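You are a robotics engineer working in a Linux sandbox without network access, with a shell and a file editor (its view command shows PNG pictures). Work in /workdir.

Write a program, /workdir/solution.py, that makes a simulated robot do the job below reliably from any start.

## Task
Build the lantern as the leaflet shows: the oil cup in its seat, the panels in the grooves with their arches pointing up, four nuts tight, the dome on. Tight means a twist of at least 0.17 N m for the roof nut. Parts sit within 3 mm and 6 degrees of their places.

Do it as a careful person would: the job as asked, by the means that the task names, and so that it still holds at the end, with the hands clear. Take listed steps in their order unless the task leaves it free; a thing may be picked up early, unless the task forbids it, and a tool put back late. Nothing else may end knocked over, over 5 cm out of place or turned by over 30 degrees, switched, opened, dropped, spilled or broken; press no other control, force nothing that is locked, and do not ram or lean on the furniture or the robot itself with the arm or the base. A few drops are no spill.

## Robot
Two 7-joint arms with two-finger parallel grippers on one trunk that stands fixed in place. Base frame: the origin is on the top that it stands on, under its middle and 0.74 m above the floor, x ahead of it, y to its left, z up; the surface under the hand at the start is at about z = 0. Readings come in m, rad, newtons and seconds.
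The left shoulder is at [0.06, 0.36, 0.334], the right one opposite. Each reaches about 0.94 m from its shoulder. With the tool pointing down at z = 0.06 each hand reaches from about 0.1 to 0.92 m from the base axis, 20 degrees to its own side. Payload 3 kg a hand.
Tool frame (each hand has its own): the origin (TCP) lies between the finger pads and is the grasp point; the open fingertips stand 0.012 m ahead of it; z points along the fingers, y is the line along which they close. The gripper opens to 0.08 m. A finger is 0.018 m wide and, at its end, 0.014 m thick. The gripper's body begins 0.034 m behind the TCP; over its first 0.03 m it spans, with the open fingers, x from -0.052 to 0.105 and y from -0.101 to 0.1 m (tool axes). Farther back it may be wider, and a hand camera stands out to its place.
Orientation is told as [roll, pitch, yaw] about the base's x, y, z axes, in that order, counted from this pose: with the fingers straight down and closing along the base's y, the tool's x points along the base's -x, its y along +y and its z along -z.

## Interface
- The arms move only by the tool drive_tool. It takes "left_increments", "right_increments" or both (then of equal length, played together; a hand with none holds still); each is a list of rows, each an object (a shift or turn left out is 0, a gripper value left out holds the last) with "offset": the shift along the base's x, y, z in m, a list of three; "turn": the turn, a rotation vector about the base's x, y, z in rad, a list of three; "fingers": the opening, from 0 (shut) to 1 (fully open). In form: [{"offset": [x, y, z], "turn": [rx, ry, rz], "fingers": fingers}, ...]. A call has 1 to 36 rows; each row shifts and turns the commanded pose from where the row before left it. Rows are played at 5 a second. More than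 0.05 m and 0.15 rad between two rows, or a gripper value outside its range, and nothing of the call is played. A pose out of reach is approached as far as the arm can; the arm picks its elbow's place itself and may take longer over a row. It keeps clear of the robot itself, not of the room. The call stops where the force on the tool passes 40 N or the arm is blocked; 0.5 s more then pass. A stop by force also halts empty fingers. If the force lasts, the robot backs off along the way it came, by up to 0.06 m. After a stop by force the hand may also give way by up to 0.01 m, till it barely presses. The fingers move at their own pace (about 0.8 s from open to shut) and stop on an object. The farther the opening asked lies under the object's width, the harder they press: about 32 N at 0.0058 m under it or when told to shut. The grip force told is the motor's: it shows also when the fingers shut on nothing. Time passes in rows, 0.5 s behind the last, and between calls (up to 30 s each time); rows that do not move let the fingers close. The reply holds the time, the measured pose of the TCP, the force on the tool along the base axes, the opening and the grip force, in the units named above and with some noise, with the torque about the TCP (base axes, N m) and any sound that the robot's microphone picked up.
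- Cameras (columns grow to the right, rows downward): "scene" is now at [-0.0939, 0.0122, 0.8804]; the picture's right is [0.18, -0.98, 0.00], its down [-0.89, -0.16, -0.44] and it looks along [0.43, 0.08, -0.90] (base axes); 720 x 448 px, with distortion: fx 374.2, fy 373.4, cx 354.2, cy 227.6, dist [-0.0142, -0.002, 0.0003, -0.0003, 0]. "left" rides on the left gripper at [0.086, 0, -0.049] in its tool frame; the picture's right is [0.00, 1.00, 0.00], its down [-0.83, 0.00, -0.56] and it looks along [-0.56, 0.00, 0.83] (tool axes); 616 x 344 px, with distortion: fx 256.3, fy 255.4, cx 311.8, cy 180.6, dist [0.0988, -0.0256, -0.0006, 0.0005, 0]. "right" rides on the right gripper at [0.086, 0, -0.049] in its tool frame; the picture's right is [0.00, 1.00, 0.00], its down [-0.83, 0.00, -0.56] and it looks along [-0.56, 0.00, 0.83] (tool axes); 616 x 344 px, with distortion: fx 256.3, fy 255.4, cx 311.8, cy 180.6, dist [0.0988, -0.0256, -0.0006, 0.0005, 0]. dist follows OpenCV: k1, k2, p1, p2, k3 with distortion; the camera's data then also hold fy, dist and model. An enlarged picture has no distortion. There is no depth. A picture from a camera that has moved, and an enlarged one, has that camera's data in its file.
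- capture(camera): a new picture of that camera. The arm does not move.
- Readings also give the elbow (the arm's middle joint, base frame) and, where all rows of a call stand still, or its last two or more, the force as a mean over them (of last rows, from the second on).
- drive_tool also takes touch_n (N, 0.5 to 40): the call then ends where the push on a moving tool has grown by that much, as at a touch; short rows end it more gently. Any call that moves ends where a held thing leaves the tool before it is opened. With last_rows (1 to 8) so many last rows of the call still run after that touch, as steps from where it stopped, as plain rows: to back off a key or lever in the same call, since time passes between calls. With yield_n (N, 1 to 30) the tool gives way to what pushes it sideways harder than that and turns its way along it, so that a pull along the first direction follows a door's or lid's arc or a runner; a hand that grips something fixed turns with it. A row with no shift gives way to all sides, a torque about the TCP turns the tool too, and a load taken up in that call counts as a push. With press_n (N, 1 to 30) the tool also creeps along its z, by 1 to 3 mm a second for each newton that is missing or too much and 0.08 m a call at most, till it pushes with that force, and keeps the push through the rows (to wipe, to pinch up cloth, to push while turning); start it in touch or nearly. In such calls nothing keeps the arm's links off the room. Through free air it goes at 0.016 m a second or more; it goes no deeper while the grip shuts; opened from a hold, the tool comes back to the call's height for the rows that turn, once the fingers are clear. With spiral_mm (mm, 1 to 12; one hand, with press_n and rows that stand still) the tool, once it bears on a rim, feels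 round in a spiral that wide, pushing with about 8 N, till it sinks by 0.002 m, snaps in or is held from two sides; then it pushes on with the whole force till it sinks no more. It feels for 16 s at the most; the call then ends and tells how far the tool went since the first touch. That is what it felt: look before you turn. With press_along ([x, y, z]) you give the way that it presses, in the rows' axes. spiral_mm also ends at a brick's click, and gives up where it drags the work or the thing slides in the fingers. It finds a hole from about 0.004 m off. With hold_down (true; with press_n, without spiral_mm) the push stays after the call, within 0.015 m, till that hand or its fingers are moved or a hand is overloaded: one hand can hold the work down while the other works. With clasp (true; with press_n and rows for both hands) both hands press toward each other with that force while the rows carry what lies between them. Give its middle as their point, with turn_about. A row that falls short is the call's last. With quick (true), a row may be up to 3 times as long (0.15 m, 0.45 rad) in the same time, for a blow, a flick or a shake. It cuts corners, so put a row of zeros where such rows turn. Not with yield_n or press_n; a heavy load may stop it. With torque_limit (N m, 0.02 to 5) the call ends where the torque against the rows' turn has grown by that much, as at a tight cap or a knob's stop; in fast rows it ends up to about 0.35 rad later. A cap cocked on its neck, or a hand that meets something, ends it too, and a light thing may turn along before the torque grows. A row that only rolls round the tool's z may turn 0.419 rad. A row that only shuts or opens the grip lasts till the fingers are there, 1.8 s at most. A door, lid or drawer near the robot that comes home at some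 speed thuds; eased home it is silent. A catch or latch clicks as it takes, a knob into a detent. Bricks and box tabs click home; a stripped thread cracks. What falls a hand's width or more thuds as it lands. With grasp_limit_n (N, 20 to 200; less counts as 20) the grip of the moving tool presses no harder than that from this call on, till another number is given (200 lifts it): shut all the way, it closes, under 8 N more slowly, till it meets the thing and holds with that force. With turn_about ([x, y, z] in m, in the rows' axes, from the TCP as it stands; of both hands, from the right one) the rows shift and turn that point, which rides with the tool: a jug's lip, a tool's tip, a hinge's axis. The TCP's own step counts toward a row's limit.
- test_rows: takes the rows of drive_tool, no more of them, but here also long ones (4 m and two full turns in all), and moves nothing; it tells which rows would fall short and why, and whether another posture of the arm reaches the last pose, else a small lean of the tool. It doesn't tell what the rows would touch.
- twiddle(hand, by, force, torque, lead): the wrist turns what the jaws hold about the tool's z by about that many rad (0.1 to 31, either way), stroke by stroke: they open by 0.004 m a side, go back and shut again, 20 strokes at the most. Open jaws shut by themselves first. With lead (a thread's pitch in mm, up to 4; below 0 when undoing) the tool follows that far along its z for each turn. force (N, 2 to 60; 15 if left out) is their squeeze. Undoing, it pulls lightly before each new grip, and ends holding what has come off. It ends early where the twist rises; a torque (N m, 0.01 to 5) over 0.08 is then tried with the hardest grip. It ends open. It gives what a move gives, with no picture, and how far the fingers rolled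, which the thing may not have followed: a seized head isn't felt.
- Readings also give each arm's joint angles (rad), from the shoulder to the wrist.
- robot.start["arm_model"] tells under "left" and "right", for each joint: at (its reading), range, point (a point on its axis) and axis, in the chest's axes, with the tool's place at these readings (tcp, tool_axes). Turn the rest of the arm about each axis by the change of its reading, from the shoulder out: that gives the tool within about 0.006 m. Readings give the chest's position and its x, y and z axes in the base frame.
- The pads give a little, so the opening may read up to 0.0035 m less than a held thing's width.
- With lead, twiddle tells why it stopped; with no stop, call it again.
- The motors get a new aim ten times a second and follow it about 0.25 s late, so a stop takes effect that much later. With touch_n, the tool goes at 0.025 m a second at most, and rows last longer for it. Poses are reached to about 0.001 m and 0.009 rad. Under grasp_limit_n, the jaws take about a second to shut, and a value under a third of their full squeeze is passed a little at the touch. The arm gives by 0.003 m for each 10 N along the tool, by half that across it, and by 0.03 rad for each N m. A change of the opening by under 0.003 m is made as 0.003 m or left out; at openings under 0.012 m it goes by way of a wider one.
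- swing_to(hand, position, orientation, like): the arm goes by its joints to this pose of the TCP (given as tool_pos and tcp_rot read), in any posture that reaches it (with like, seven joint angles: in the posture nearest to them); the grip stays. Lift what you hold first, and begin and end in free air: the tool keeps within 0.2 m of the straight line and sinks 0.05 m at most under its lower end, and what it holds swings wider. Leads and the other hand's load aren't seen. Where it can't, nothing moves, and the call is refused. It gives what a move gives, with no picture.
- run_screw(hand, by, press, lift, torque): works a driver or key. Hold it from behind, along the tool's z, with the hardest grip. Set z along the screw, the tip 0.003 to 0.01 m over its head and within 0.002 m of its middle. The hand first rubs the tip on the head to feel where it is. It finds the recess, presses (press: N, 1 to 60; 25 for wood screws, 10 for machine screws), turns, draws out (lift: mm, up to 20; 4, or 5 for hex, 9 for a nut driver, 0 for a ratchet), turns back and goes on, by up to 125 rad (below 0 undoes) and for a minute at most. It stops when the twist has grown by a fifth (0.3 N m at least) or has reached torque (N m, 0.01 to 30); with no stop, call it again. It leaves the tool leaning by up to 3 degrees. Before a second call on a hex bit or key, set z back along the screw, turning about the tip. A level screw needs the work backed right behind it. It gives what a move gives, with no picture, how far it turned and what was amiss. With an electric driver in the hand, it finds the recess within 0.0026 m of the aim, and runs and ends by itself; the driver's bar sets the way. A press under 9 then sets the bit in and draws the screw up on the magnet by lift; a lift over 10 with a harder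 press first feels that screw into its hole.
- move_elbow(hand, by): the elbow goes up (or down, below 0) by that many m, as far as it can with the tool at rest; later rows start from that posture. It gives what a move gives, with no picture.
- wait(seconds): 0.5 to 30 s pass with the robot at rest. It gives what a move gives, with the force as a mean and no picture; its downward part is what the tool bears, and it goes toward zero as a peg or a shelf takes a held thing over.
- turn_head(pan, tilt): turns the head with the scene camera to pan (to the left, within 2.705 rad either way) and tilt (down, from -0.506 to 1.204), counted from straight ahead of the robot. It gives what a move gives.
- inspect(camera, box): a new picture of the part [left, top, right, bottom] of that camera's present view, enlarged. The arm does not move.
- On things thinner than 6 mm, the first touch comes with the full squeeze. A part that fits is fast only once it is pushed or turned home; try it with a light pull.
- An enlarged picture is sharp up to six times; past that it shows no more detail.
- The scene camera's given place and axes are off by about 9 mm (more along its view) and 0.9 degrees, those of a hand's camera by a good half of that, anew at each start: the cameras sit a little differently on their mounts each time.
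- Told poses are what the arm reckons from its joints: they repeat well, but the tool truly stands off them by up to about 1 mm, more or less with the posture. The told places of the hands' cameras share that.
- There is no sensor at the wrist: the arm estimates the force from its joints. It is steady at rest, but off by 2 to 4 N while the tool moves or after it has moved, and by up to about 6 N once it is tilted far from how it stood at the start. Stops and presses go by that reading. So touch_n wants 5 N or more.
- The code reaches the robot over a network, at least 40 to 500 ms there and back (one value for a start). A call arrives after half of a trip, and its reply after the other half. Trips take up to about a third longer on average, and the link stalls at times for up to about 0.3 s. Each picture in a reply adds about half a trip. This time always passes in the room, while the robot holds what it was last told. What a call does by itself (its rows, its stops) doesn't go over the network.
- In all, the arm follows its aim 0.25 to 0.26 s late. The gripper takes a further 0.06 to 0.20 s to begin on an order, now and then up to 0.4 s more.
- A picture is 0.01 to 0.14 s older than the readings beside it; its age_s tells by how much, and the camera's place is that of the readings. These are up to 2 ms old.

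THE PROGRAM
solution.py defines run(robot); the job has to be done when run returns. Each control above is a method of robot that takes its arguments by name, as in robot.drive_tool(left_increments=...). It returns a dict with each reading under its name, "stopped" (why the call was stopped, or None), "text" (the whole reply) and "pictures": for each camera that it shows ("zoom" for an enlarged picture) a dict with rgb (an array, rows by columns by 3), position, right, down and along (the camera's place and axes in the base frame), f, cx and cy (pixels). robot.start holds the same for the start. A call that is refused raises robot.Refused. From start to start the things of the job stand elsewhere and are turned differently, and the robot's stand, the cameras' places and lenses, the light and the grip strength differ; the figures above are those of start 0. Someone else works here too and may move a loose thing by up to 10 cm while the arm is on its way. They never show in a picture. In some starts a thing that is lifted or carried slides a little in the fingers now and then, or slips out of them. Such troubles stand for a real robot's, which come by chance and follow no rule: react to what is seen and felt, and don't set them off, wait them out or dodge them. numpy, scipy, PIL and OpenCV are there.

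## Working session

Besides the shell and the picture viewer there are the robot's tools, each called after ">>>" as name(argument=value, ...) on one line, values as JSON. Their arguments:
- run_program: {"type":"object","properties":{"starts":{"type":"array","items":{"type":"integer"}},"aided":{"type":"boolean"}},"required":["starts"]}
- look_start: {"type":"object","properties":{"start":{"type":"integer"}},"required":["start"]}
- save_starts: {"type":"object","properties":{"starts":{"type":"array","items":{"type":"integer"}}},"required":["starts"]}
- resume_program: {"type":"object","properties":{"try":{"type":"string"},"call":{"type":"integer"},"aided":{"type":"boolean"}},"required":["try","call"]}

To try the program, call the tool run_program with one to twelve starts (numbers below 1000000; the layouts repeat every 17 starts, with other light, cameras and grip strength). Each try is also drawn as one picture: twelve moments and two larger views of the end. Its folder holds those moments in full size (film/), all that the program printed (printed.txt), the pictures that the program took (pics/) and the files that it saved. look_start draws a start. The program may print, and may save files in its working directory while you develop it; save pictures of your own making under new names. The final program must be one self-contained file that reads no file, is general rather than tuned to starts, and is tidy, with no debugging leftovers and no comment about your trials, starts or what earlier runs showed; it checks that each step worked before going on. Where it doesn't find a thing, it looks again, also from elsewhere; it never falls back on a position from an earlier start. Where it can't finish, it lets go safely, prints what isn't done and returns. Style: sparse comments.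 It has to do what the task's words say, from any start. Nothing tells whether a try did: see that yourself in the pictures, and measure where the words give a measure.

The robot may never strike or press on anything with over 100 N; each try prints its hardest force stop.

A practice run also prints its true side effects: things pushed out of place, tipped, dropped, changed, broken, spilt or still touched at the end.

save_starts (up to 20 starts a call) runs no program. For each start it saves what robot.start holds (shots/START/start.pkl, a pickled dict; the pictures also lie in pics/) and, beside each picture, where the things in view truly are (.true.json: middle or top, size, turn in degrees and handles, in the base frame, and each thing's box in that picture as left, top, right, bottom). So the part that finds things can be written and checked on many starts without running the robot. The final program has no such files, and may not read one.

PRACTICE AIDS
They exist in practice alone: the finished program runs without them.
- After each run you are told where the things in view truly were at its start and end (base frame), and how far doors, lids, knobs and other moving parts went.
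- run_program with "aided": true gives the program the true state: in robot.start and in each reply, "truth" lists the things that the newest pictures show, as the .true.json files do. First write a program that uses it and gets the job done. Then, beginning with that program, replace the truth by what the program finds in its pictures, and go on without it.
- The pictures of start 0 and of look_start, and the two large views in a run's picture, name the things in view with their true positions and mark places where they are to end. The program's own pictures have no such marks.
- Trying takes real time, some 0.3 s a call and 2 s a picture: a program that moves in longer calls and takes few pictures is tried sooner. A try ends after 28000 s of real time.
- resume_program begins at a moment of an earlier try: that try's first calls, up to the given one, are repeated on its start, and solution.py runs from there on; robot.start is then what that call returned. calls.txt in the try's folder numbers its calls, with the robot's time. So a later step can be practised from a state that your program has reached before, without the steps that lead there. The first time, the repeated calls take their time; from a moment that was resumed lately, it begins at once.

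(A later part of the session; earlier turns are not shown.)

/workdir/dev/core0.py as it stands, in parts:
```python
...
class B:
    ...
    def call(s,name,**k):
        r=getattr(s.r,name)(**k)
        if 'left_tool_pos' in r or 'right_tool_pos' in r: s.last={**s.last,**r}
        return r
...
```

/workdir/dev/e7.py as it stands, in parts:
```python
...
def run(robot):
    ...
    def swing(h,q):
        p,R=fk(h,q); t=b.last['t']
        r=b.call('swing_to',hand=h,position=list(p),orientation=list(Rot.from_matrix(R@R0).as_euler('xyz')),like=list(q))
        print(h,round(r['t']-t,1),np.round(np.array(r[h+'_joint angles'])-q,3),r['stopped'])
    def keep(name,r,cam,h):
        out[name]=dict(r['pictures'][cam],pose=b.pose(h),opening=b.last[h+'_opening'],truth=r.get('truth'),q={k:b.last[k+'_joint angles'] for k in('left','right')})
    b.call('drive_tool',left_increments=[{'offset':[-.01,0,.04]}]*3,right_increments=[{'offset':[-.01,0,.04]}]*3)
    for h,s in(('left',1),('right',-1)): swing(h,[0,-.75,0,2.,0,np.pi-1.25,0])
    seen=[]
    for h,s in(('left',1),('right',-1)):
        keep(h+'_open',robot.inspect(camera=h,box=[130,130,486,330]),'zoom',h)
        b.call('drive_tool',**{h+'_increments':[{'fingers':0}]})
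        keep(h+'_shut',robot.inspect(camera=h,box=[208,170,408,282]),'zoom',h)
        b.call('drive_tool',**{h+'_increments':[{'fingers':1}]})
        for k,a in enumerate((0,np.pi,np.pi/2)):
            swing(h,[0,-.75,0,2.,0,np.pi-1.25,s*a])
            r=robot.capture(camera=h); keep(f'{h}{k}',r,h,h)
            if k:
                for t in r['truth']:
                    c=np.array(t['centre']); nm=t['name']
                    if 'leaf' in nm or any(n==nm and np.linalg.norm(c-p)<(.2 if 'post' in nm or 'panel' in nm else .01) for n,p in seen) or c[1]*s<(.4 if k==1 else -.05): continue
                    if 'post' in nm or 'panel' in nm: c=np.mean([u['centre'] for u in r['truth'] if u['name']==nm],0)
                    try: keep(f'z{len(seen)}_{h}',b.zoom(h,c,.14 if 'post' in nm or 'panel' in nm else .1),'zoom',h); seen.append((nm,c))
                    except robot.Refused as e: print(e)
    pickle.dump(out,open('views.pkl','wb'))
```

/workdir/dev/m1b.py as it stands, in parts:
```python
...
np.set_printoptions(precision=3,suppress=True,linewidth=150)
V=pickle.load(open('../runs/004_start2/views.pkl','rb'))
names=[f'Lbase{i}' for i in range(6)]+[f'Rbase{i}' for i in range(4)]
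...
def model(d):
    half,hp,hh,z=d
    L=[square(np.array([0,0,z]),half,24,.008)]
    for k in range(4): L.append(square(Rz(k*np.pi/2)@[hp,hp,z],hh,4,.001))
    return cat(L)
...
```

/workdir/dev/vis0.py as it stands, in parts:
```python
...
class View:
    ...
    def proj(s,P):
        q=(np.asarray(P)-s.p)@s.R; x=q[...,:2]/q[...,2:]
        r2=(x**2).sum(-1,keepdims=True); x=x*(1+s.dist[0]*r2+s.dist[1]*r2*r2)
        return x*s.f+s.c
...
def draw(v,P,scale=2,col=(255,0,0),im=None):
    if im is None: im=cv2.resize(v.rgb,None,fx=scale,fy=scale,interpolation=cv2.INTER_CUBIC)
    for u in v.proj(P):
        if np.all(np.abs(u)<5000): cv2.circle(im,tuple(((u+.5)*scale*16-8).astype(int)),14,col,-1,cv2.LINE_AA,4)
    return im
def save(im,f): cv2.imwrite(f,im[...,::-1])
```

View /workdir/v/a.png

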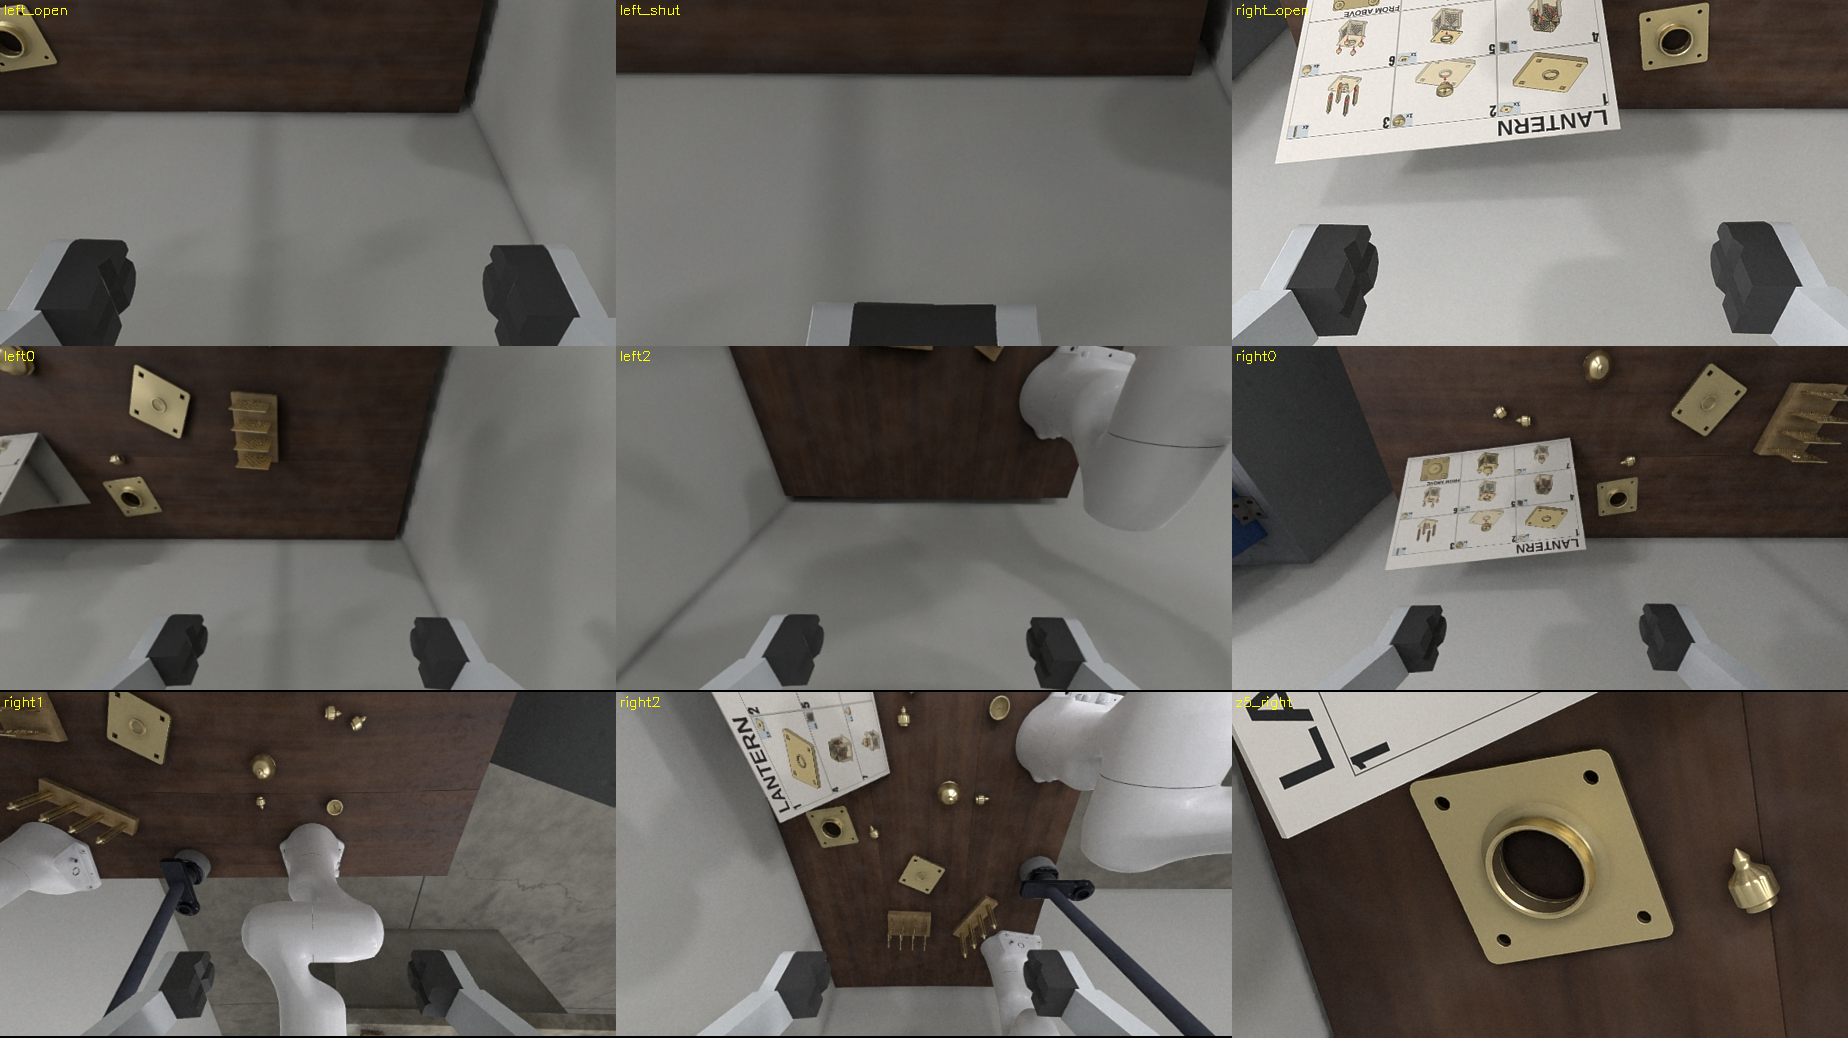

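```bash
cd /workdir; mkdir -p src; cat > src/a_math.py <<'E'
"""Builds the lantern: oil cup, posts, panels, roof, nuts, dome.

Poses are 4 x 4 matrices in the base frame. Parts are found and measured by fitting their
shapes to the hand cameras' pictures; arm, grasp and posture are chosen with a collision model.
"""
import cv2
import numpy as np
from numpy.linalg import inv, norm
from scipy.ndimage import map_coordinates
from scipy.spatial import ConvexHull
from scipy.spatial.transform import Rotation

MM = 0.001
DEG = np.pi / 180
SAME = np.eye(4)
FINGERS_DOWN = np.diag([-1., 1., -1., 1.])
RANDOM = np.random.default_rng(0)


class Trouble(Exception):
    """A step did not go as it should."""


def shift(x=0., y=0., z=0.):
    pose = np.eye(4)
    pose[:3, 3] = x, y, z
    return pose


def spin(x=0., y=0., z=0.):
    pose = np.eye(4)
    pose[:3, :3] = Rotation.from_rotvec([x, y, z]).as_matrix()
    return pose


def frame(position, axes):
    pose = shift(*position)
    pose[:3, :3] = Rotation.from_matrix(np.transpose(axes)).as_matrix()
    return pose


def apply(pose, points):
    return points @ pose[:3, :3].T + pose[:3, 3]


def unit(vectors):
    return vectors / np.maximum(norm(vectors, axis=-1, keepdims=True), 1e-12)


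def gap(start, goal):
    """Shift and rotation vector that lead from one pose to another."""
    turn = goal[..., :3, :3] @ np.swapaxes(start[..., :3, :3], -1, -2)
    return goal[..., :3, 3] - start[..., :3, 3], Rotation.from_matrix(turn).as_rotvec()


def heading(vector):
    return np.arctan2(vector[1], vector[0])


def turns(count):
    return [spin(z=2 * np.pi * k / count) for k in range(count)]
E
python3 - <<'E'
import pickle,numpy as np,cv2,sys
sys.path.insert(0,'dev')
from vis0 import *
V=pickle.load(open('runs/009_start2/views.pkl','rb')); fx=np.load('dev/fix2.npy')
print(np.round(fx[:12]*1000,1))
ims=[]
for h,f in(('left',fx[:6]),('right',fx[6:12])):
    pic=V[h+'_open']; v=View(pic,f); p,R=pic['pose']; o=pic['opening']/2; print(o, pic['f'])
    im=cv2.resize(np.clip(pic['rgb'].astype(float)**.7*5.3,0,255).astype(np.uint8),None,fx=4,fy=4,interpolation=cv2.INTER_CUBIC)
    for s in(1,-1):
        P=np.array([[x,s*(o+y),z] for x in(.009,-.009) for y in(0,.009,.014) for z in(.012,-.007)])
        im=draw(v,P@R.T+p,4,im=im)
    ims.append(np.hstack([im[780:,:700],im[780:,-700:]]))
save(np.vstack(ims),'v/a.png')
E
```

```text
[ -0.1  -3.1   8.3   2.3  -3.6   1.6  -0.2   1.1   7.  -10.    8.4  -5.5]
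0.04 452.3
0.04 452.3
```

View /workdir/v/a.png

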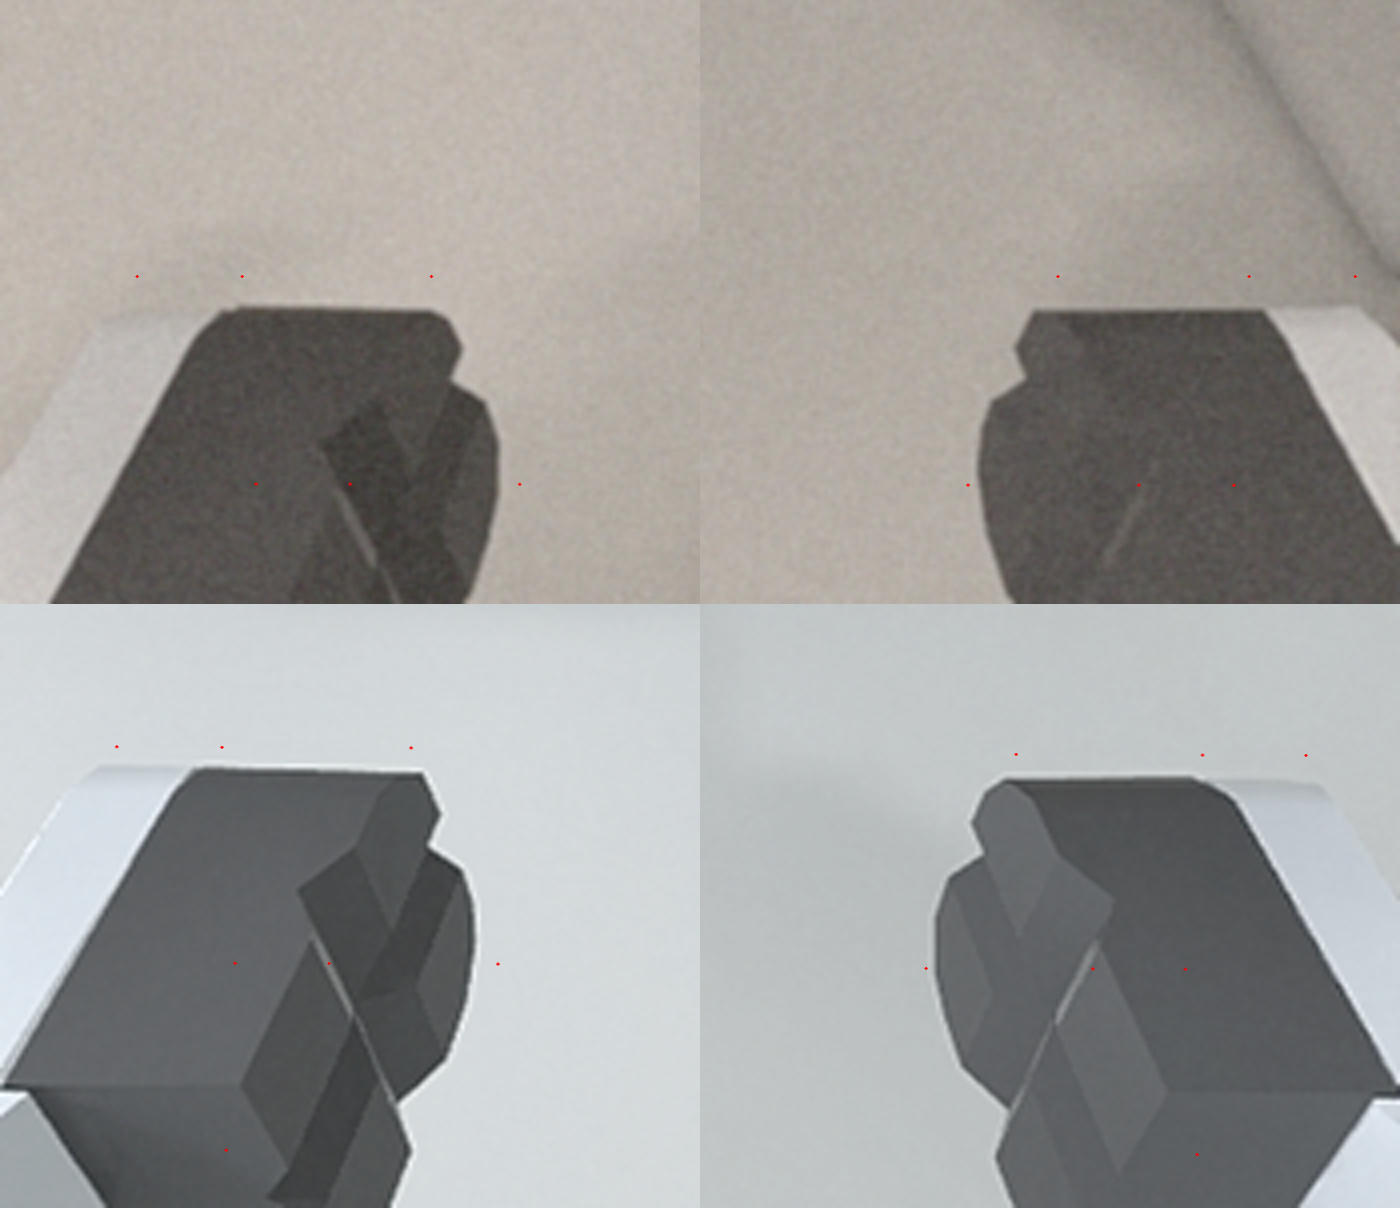

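```bash
cd /workdir; python3 - <<'E'
import pickle,numpy as np,cv2,sys
sys.path.insert(0,'dev')
from vis0 import *
V=pickle.load(open('runs/009_start2/views.pkl','rb')); fx=np.load('dev/fix2.npy')
pic=V['right_open']; v=View(pic,fx[6:12]); p,R=pic['pose']
im=cv2.resize(np.clip(pic['rgb'].astype(float)**.7*5.3,0,255).astype(np.uint8),None,fx=4,fy=4,interpolation=cv2.INTER_CUBIC)
for u in range(0,616,20): cv2.line(im,(u*4+2,840),(u*4+2,860),(255,0,0)); cv2.putText(im,str(u),(u*4-10,880),0,.45,(255,0,0))
for w in range(220,344,20):
    for x in(0,2464-700): cv2.line(im,(x,w*4+2),(x+20,w*4+2),(255,0,0)); cv2.putText(im,str(w),(x+22,w*4+6),0,.45,(255,0,0))
save(np.hstack([im[840:,:700],im[840:,-700:]]),'v/a.png')
E
```

```text
(no output)
```

View /workdir/v/a.png

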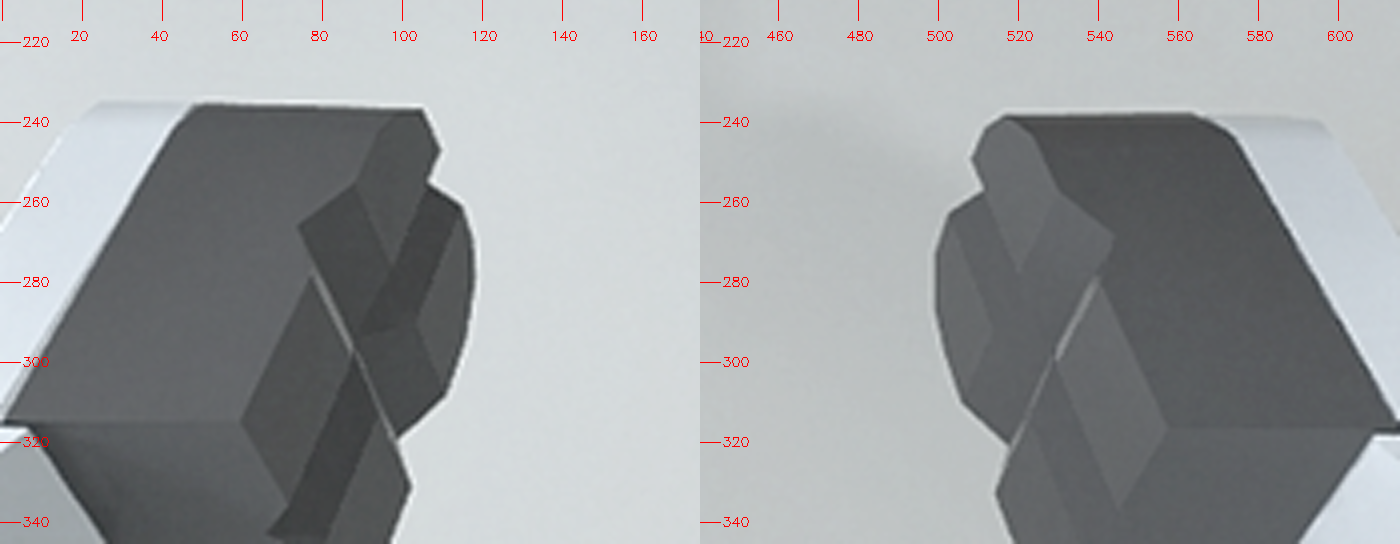

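```bash
cd /workdir; python3 - <<'E'
s=open('dev/e7.py').read()
s=s.replace("box=[130,130,486,330]","box=[116,166,500,344]").replace("swing(h,[0,-.75,0,2.,0,np.pi-1.25,s*a])","swing(h,[0,-.75,0,2.,0,np.pi-1.25,-a])").replace("enumerate((0,np.pi,np.pi/2))","enumerate((0,np.pi/2,np.pi))")
s=s.replace("r=robot.capture(camera=h); keep(f'{h}{k}',r,h,h)","r=robot.inspect(camera=h,box=[0,0,616,344]); keep(f'{h}{k}',r,'zoom',h)").replace("(.4 if k==1 else -.05)","-.1").replace("            if k:\n","            if 1:\n")
s=s.replace("print(h,round(r['t']-t,1),np.round(np.array(r[h+'_joint angles'])-q,3),r['stopped'])","r['stopped'] and print(r['stopped'])").replace("print(e)","pass")
s=s.replace("""        b.call('drive_tool',**{h+'_increments':[{'fingers':0}]})
        keep(h+'_shut',robot.inspect(camera=h,box=[208,170,408,282]),'zoom',h)
        b.call('drive_tool',**{h+'_increments':[{'fingers':1}]})
""","")
open('dev/e7.py','w').write(s)
E
cat dev/core0.py dev/e7.py > solution.py
```

```text
(no output)
```

>>> run_program(starts=[2,23,35,48], aided=true)

```text
start 2: the program ran to its end; ended at 21 s after 28 calls; force stops 0; side effects: none; picture: runs/010_start2/film.png
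truly, at the start (base frame, m): lantern base middle [0.37, 0.021, 0.009], turned -120.0 degrees; oil cup middle [0.232, 0.004, 0.013], turned -139.0 degrees; lantern roof middle [0.147, -0.131, 0.009], turned 147.0 degrees; grooved post middle [0.207, 0.276, 0.064], turned -87.0 degrees; pierced panel middle [0.399, 0.226, 0.052], turned -101.0 degrees; grooved post middle [0.21, 0.224, 0.064], turned -87.0 degrees; pierced panel middle [0.438, 0.219, 0.052], turned -101.0 degrees; grooved post middle [0.213, 0.172, 0.064], turned -87.0 degrees; pierced panel middle [0.478, 0.211, 0.052], turned -101.0 degrees; grooved post middle [0.215, 0.12, 0.064], turned -87.0 degrees; pierced panel middle [0.517, 0.203, 0.052], turned -101.0 degrees; lantern dome middle [0.261, -0.355, 0.039], turned 115.0 degrees; roof nut middle [0.439, -0.155, 0.012], turned -175.0 degrees; roof nut middle [0.375, -0.227, 0.012], turned 148.0 degrees; roof nut middle [0.25, -0.445, 0.012], turned -139.0 degrees; roof nut middle [0.259, -0.171, 0.012], turned -44.0 degrees
truly, at the end (base frame, m): lantern base middle [0.37, 0.021, 0.009], turned -120.0 degrees; oil cup middle [0.232, 0.004, 0.013], turned -139.0 degrees; lantern roof middle [0.147, -0.131, 0.009], turned 147.0 degrees; grooved post middle [0.207, 0.276, 0.064], turned -87.0 degrees; pierced panel middle [0.399, 0.226, 0.052], turned -101.0 degrees; grooved post middle [0.21, 0.224, 0.064], turned -87.0 degrees; pierced panel middle [0.438, 0.219, 0.052], turned -101.0 degrees; grooved post middle [0.213, 0.172, 0.064], turned -87.0 degrees; pierced panel middle [0.478, 0.211, 0.052], turned -101.0 degrees; grooved post middle [0.215, 0.12, 0.064], turned -87.0 degrees; pierced panel middle [0.517, 0.203, 0.052], turned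 -101.0 degrees; lantern dome middle [0.261, -0.355, 0.039], turned 115.0 degrees; roof nut middle [0.439, -0.155, 0.012], turned -175.0 degrees; roof nut middle [0.375, -0.227, 0.012], turned 148.0 degrees; roof nut middle [0.25, -0.445, 0.012], turned -139.0 degrees; roof nut middle [0.259, -0.171, 0.012], turned -44.0 degrees

start 23: the program ran to its end; ended at 26 s after 29 calls; force stops 0; side effects: none; picture: runs/010_start23/film.png
truly, at the start (base frame, m): lantern base middle [0.467, 0.321, 0.009], turned 147.0 degrees; oil cup middle [0.407, -0.131, 0.013], turned 87.0 degrees; lantern roof middle [0.351, 0.092, 0.009], turned -42.0 degrees; pierced panel middle [0.317, 0.542, 0.052], turned -117.0 degrees; grooved post middle [0.211, 0.635, 0.064], turned -78.0 degrees; pierced panel middle [0.353, 0.524, 0.052], turned -117.0 degrees; grooved post middle [0.222, 0.584, 0.064], turned -78.0 degrees; pierced panel middle [0.388, 0.506, 0.052], turned -117.0 degrees; grooved post middle [0.233, 0.533, 0.064], turned -78.0 degrees; pierced panel middle [0.424, 0.488, 0.052], turned -117.0 degrees; lantern dome middle [0.147, 0.161, 0.039], turned -93.0 degrees; roof nut middle [0.31, 0.256, 0.012], turned -145.0 degrees; roof nut middle [0.524, 0.147, 0.012], turned 39.0 degrees; roof nut middle [0.168, 0.273, 0.012], turned 17.0 degrees; roof nut middle [0.201, 0.09, 0.012], turned 125.0 degrees; lantern leaflet middle [0.573, -0.124, 0.133], turned -88.0 degrees
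truly, at the end (base frame, m): lantern base middle [0.467, 0.321, 0.009], turned 147.0 degrees; oil cup middle [0.407, -0.131, 0.013], turned 87.0 degrees; lantern roof middle [0.351, 0.092, 0.009], turned -42.0 degrees; grooved post middle [0.201, 0.686, 0.064], turned -78.0 degrees; pierced panel middle [0.317, 0.542, 0.052], turned -117.0 degrees; grooved post middle [0.211, 0.635, 0.064], turned -78.0 degrees; pierced panel middle [0.353, 0.524, 0.052], turned -117.0 degrees; grooved post middle [0.222, 0.584, 0.064], turned -78.0 degrees; pierced panel middle [0.388, 0.506, 0.052], turned -117.0 degrees; grooved post middle [0.233, 0.533, 0.064], turned -78.0 degrees; pierced panel middle [0.424, 0.488, 0.052], turned -117.0 degrees; lantern dome middle [0.147, 0.161, 0.039], turned -93.0 degrees; roof nut middle [0.31, 0.256, 0.012], turned -145.0 degrees; roof nut middle [0.524, 0.147, 0.012], turned 39.0 degrees; roof nut middle [0.168, 0.273, 0.012], turned 17.0 degrees; roof nut middle [0.201, 0.09, 0.012], turned 125.0 degrees

start 35: the program ran to its end; ended at 20 s after 28 calls; force stops 0; side effects: none; picture: runs/010_start35/film.png
truly, at the start (base frame, m): lantern base middle [0.611, 0.323, 0.009], turned -41.0 degrees; oil cup middle [0.39, 0.227, 0.013], turned 31.0 degrees; lantern roof middle [0.424, 0.047, 0.009], turned -91.0 degrees; pierced panel middle [0.325, 0.388, 0.052], turned -58.0 degrees; pierced panel middle [0.359, 0.409, 0.052], turned -58.0 degrees; pierced panel middle [0.393, 0.43, 0.052], turned -58.0 degrees; pierced panel middle [0.427, 0.451, 0.052], turned -58.0 degrees; lantern dome middle [0.5, 0.173, 0.039], turned -172.0 degrees; roof nut middle [0.46, -0.103, 0.012], turned -175.0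 degrees; roof nut middle [0.274, 0.168, 0.012], turned 99.0 degrees; roof nut middle [0.22, 0.192, 0.012], turned 13.0 degrees; roof nut middle [0.087, 0.101, 0.012], turned -175.0 degrees; panel rack middle [0.374, 0.419, 0.011], turned -58.0 degrees; lantern leaflet middle [0.622, -0.238, 0.133], turned -92.0 degrees
truly, at the end (base frame, m): lantern base middle [0.611, 0.323, 0.009], turned -41.0 degrees; oil cup middle [0.39, 0.227, 0.013], turned 31.0 degrees; lantern roof middle [0.424, 0.047, 0.009], turned -91.0 degrees; pierced panel middle [0.325, 0.388, 0.052], turned -58.0 degrees; grooved post middle [0.216, 0.551, 0.064], turned -80.0 degrees; pierced panel middle [0.359, 0.409, 0.052], turned -58.0 degrees; grooved post middle [0.224, 0.5, 0.064], turned -80.0 degrees; pierced panel middle [0.393, 0.43, 0.052], turned -58.0 degrees; grooved post middle [0.233, 0.449, 0.064], turned -80.0 degrees; pierced panel middle [0.427, 0.451, 0.052], turned -58.0 degrees; lantern dome middle [0.5, 0.173, 0.039], turned -172.0 degrees; roof nut middle [0.46, -0.103, 0.012], turned -175.0 degrees; roof nut middle [0.274, 0.168, 0.012], turned 99.0 degrees; roof nut middle [0.22, 0.192, 0.012], turned 13.0 degrees; roof nut middle [0.087, 0.101, 0.012], turned -175.0 degrees

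start 48: the program ran to its end; ended at 22 s after 32 calls; force stops 0; side effects: none; picture: runs/010_start48/film.png
truly, at the start (base frame, m): lantern base middle [0.183, -0.181, 0.009], turned -144.0 degrees; oil cup middle [0.434, -0.272, 0.013], turned 2.0 degrees; lantern roof middle [0.479, -0.1, 0.009], turned -152.0 degrees; grooved post middle [0.142, 0.188, 0.064], turned -78.0 degrees; pierced panel middle [0.486, 0.052, 0.052], turned -90.0 degrees; grooved post middle [0.153, 0.137, 0.064], turned -78.0 degrees; pierced panel middle [0.526, 0.052, 0.052], turned -90.0 degrees; grooved post middle [0.164, 0.086, 0.064], turned -78.0 degrees; pierced panel middle [0.566, 0.052, 0.052], turned -90.0 degrees; grooved post middle [0.175, 0.036, 0.064], turned -78.0 degrees; pierced panel middle [0.606, 0.051, 0.052], turned -90.0 degrees; lantern dome middle [0.478, -0.358, 0.039], turned 13.0 degrees; roof nut middle [0.641, -0.202, 0.012], turned 175.0 degrees; roof nut middle [0.354, -0.248, 0.012], turned 54.0 degrees; roof nut middle [0.343, -0.165, 0.012], turned 12.0 degrees; roof nut middle [0.334, -0.51, 0.012], turned 137.0 degrees
truly, at the end (base frame, m): lantern base middle [0.183, -0.181, 0.009], turned -144.0 degrees; oil cup middle [0.434, -0.272, 0.013], turned 2.0 degrees; lantern roof middle [0.479, -0.1, 0.009], turned -152.0 degrees; grooved post middle [0.142, 0.188, 0.064], turned -78.0 degrees; pierced panel middle [0.486, 0.052, 0.052], turned -90.0 degrees; grooved post middle [0.153, 0.137, 0.064], turned -78.0 degrees; pierced panel middle [0.526, 0.052, 0.052], turned -90.0 degrees; grooved post middle [0.164, 0.086, 0.064], turned -78.0 degrees; pierced panel middle [0.566, 0.052, 0.052], turned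 -90.0 degrees; grooved post middle [0.175, 0.036, 0.064], turned -78.0 degrees; pierced panel middle [0.606, 0.051, 0.052], turned -90.0 degrees; lantern dome middle [0.478, -0.358, 0.039], turned 13.0 degrees; roof nut middle [0.641, -0.202, 0.012], turned 175.0 degrees; roof nut middle [0.354, -0.248, 0.012], turned 54.0 degrees; roof nut middle [0.343, -0.165, 0.012], turned 12.0 degrees; roof nut middle [0.334, -0.51, 0.012], turned 137.0 degrees
```

```bash
cd /workdir; python3 - <<'E'
import pickle,numpy as np,cv2,sys
sys.path.insert(0,'dev')
from vis0 import *
fx=np.load('dev/fix2.npy')
V=pickle.load(open('runs/010_start2/views.pkl','rb')); pic=V['right_open']; print(list(V))
im=cv2.resize(np.clip(pic['rgb'].astype(float)**.7*5.3,0,255).astype(np.uint8),None,fx=4,fy=4,interpolation=cv2.INTER_CUBIC)
for u in range(0,616,20): cv2.line(im,(u*4+2,560),(u*4+2,580),(255,0,0)); cv2.putText(im,str(u),(u*4-10,600),0,.45,(255,0,0))
for w in range(160,344,20):
    for x in(0,2464-700): cv2.line(im,(x,w*4+2),(x+20,w*4+2),(255,0,0)); cv2.putText(im,str(w),(x+22,w*4+6),0,.45,(255,0,0))
a=np.hstack([im[560:1250,:700],im[560:1250,-700:]])
V=pickle.load(open('runs/004_start2/views.pkl','rb')); pic=V['Rdome0']; v=View(pic,fx[6:12]); c=np.array([.261,-.355,0]); d=v.p-c; print(d)
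h=np.cross([0,0,1],d); h/=np.linalg.norm(h)
g=np.stack(np.meshgrid(np.arange(-350,350),np.arange(800,-580,-2)*.5+0),-1)
X,Z=np.meshgrid(np.arange(-280,280)/8000,(600-np.arange(690))/7000)
X,Z=np.meshgrid(np.arange(-250,250)/7000,(580-np.arange(690))/7000)
uv=v.proj(c+X[...,None]*h+Z[...,None]*[0,0,1]).astype(np.float32)
b=cv2.remap(v.rgb,uv[...,0],uv[...,1],cv2.INTER_CUBIC)
for z in range(0,81,10): cv2.line(b,(0,580-7*z),(25,580-7*z),(255,255,255)); cv2.putText(b,str(z),(26,584-7*z),0,.45,(255,255,255))
save(np.hstack([a,b]),'v/a.png')
E
```

```text
['left_open', 'left0', 'z0_left', 'z1_left', 'z2_left', 'z3_left', 'left1', 'left2', 'right_open', 'right0', 'z4_right', 'z5_right', 'z6_right', 'z7_right', 'z8_right', 'right1', 'z9_right', 'right2']
[0.03169486 0.13472573 0.24360252]
```

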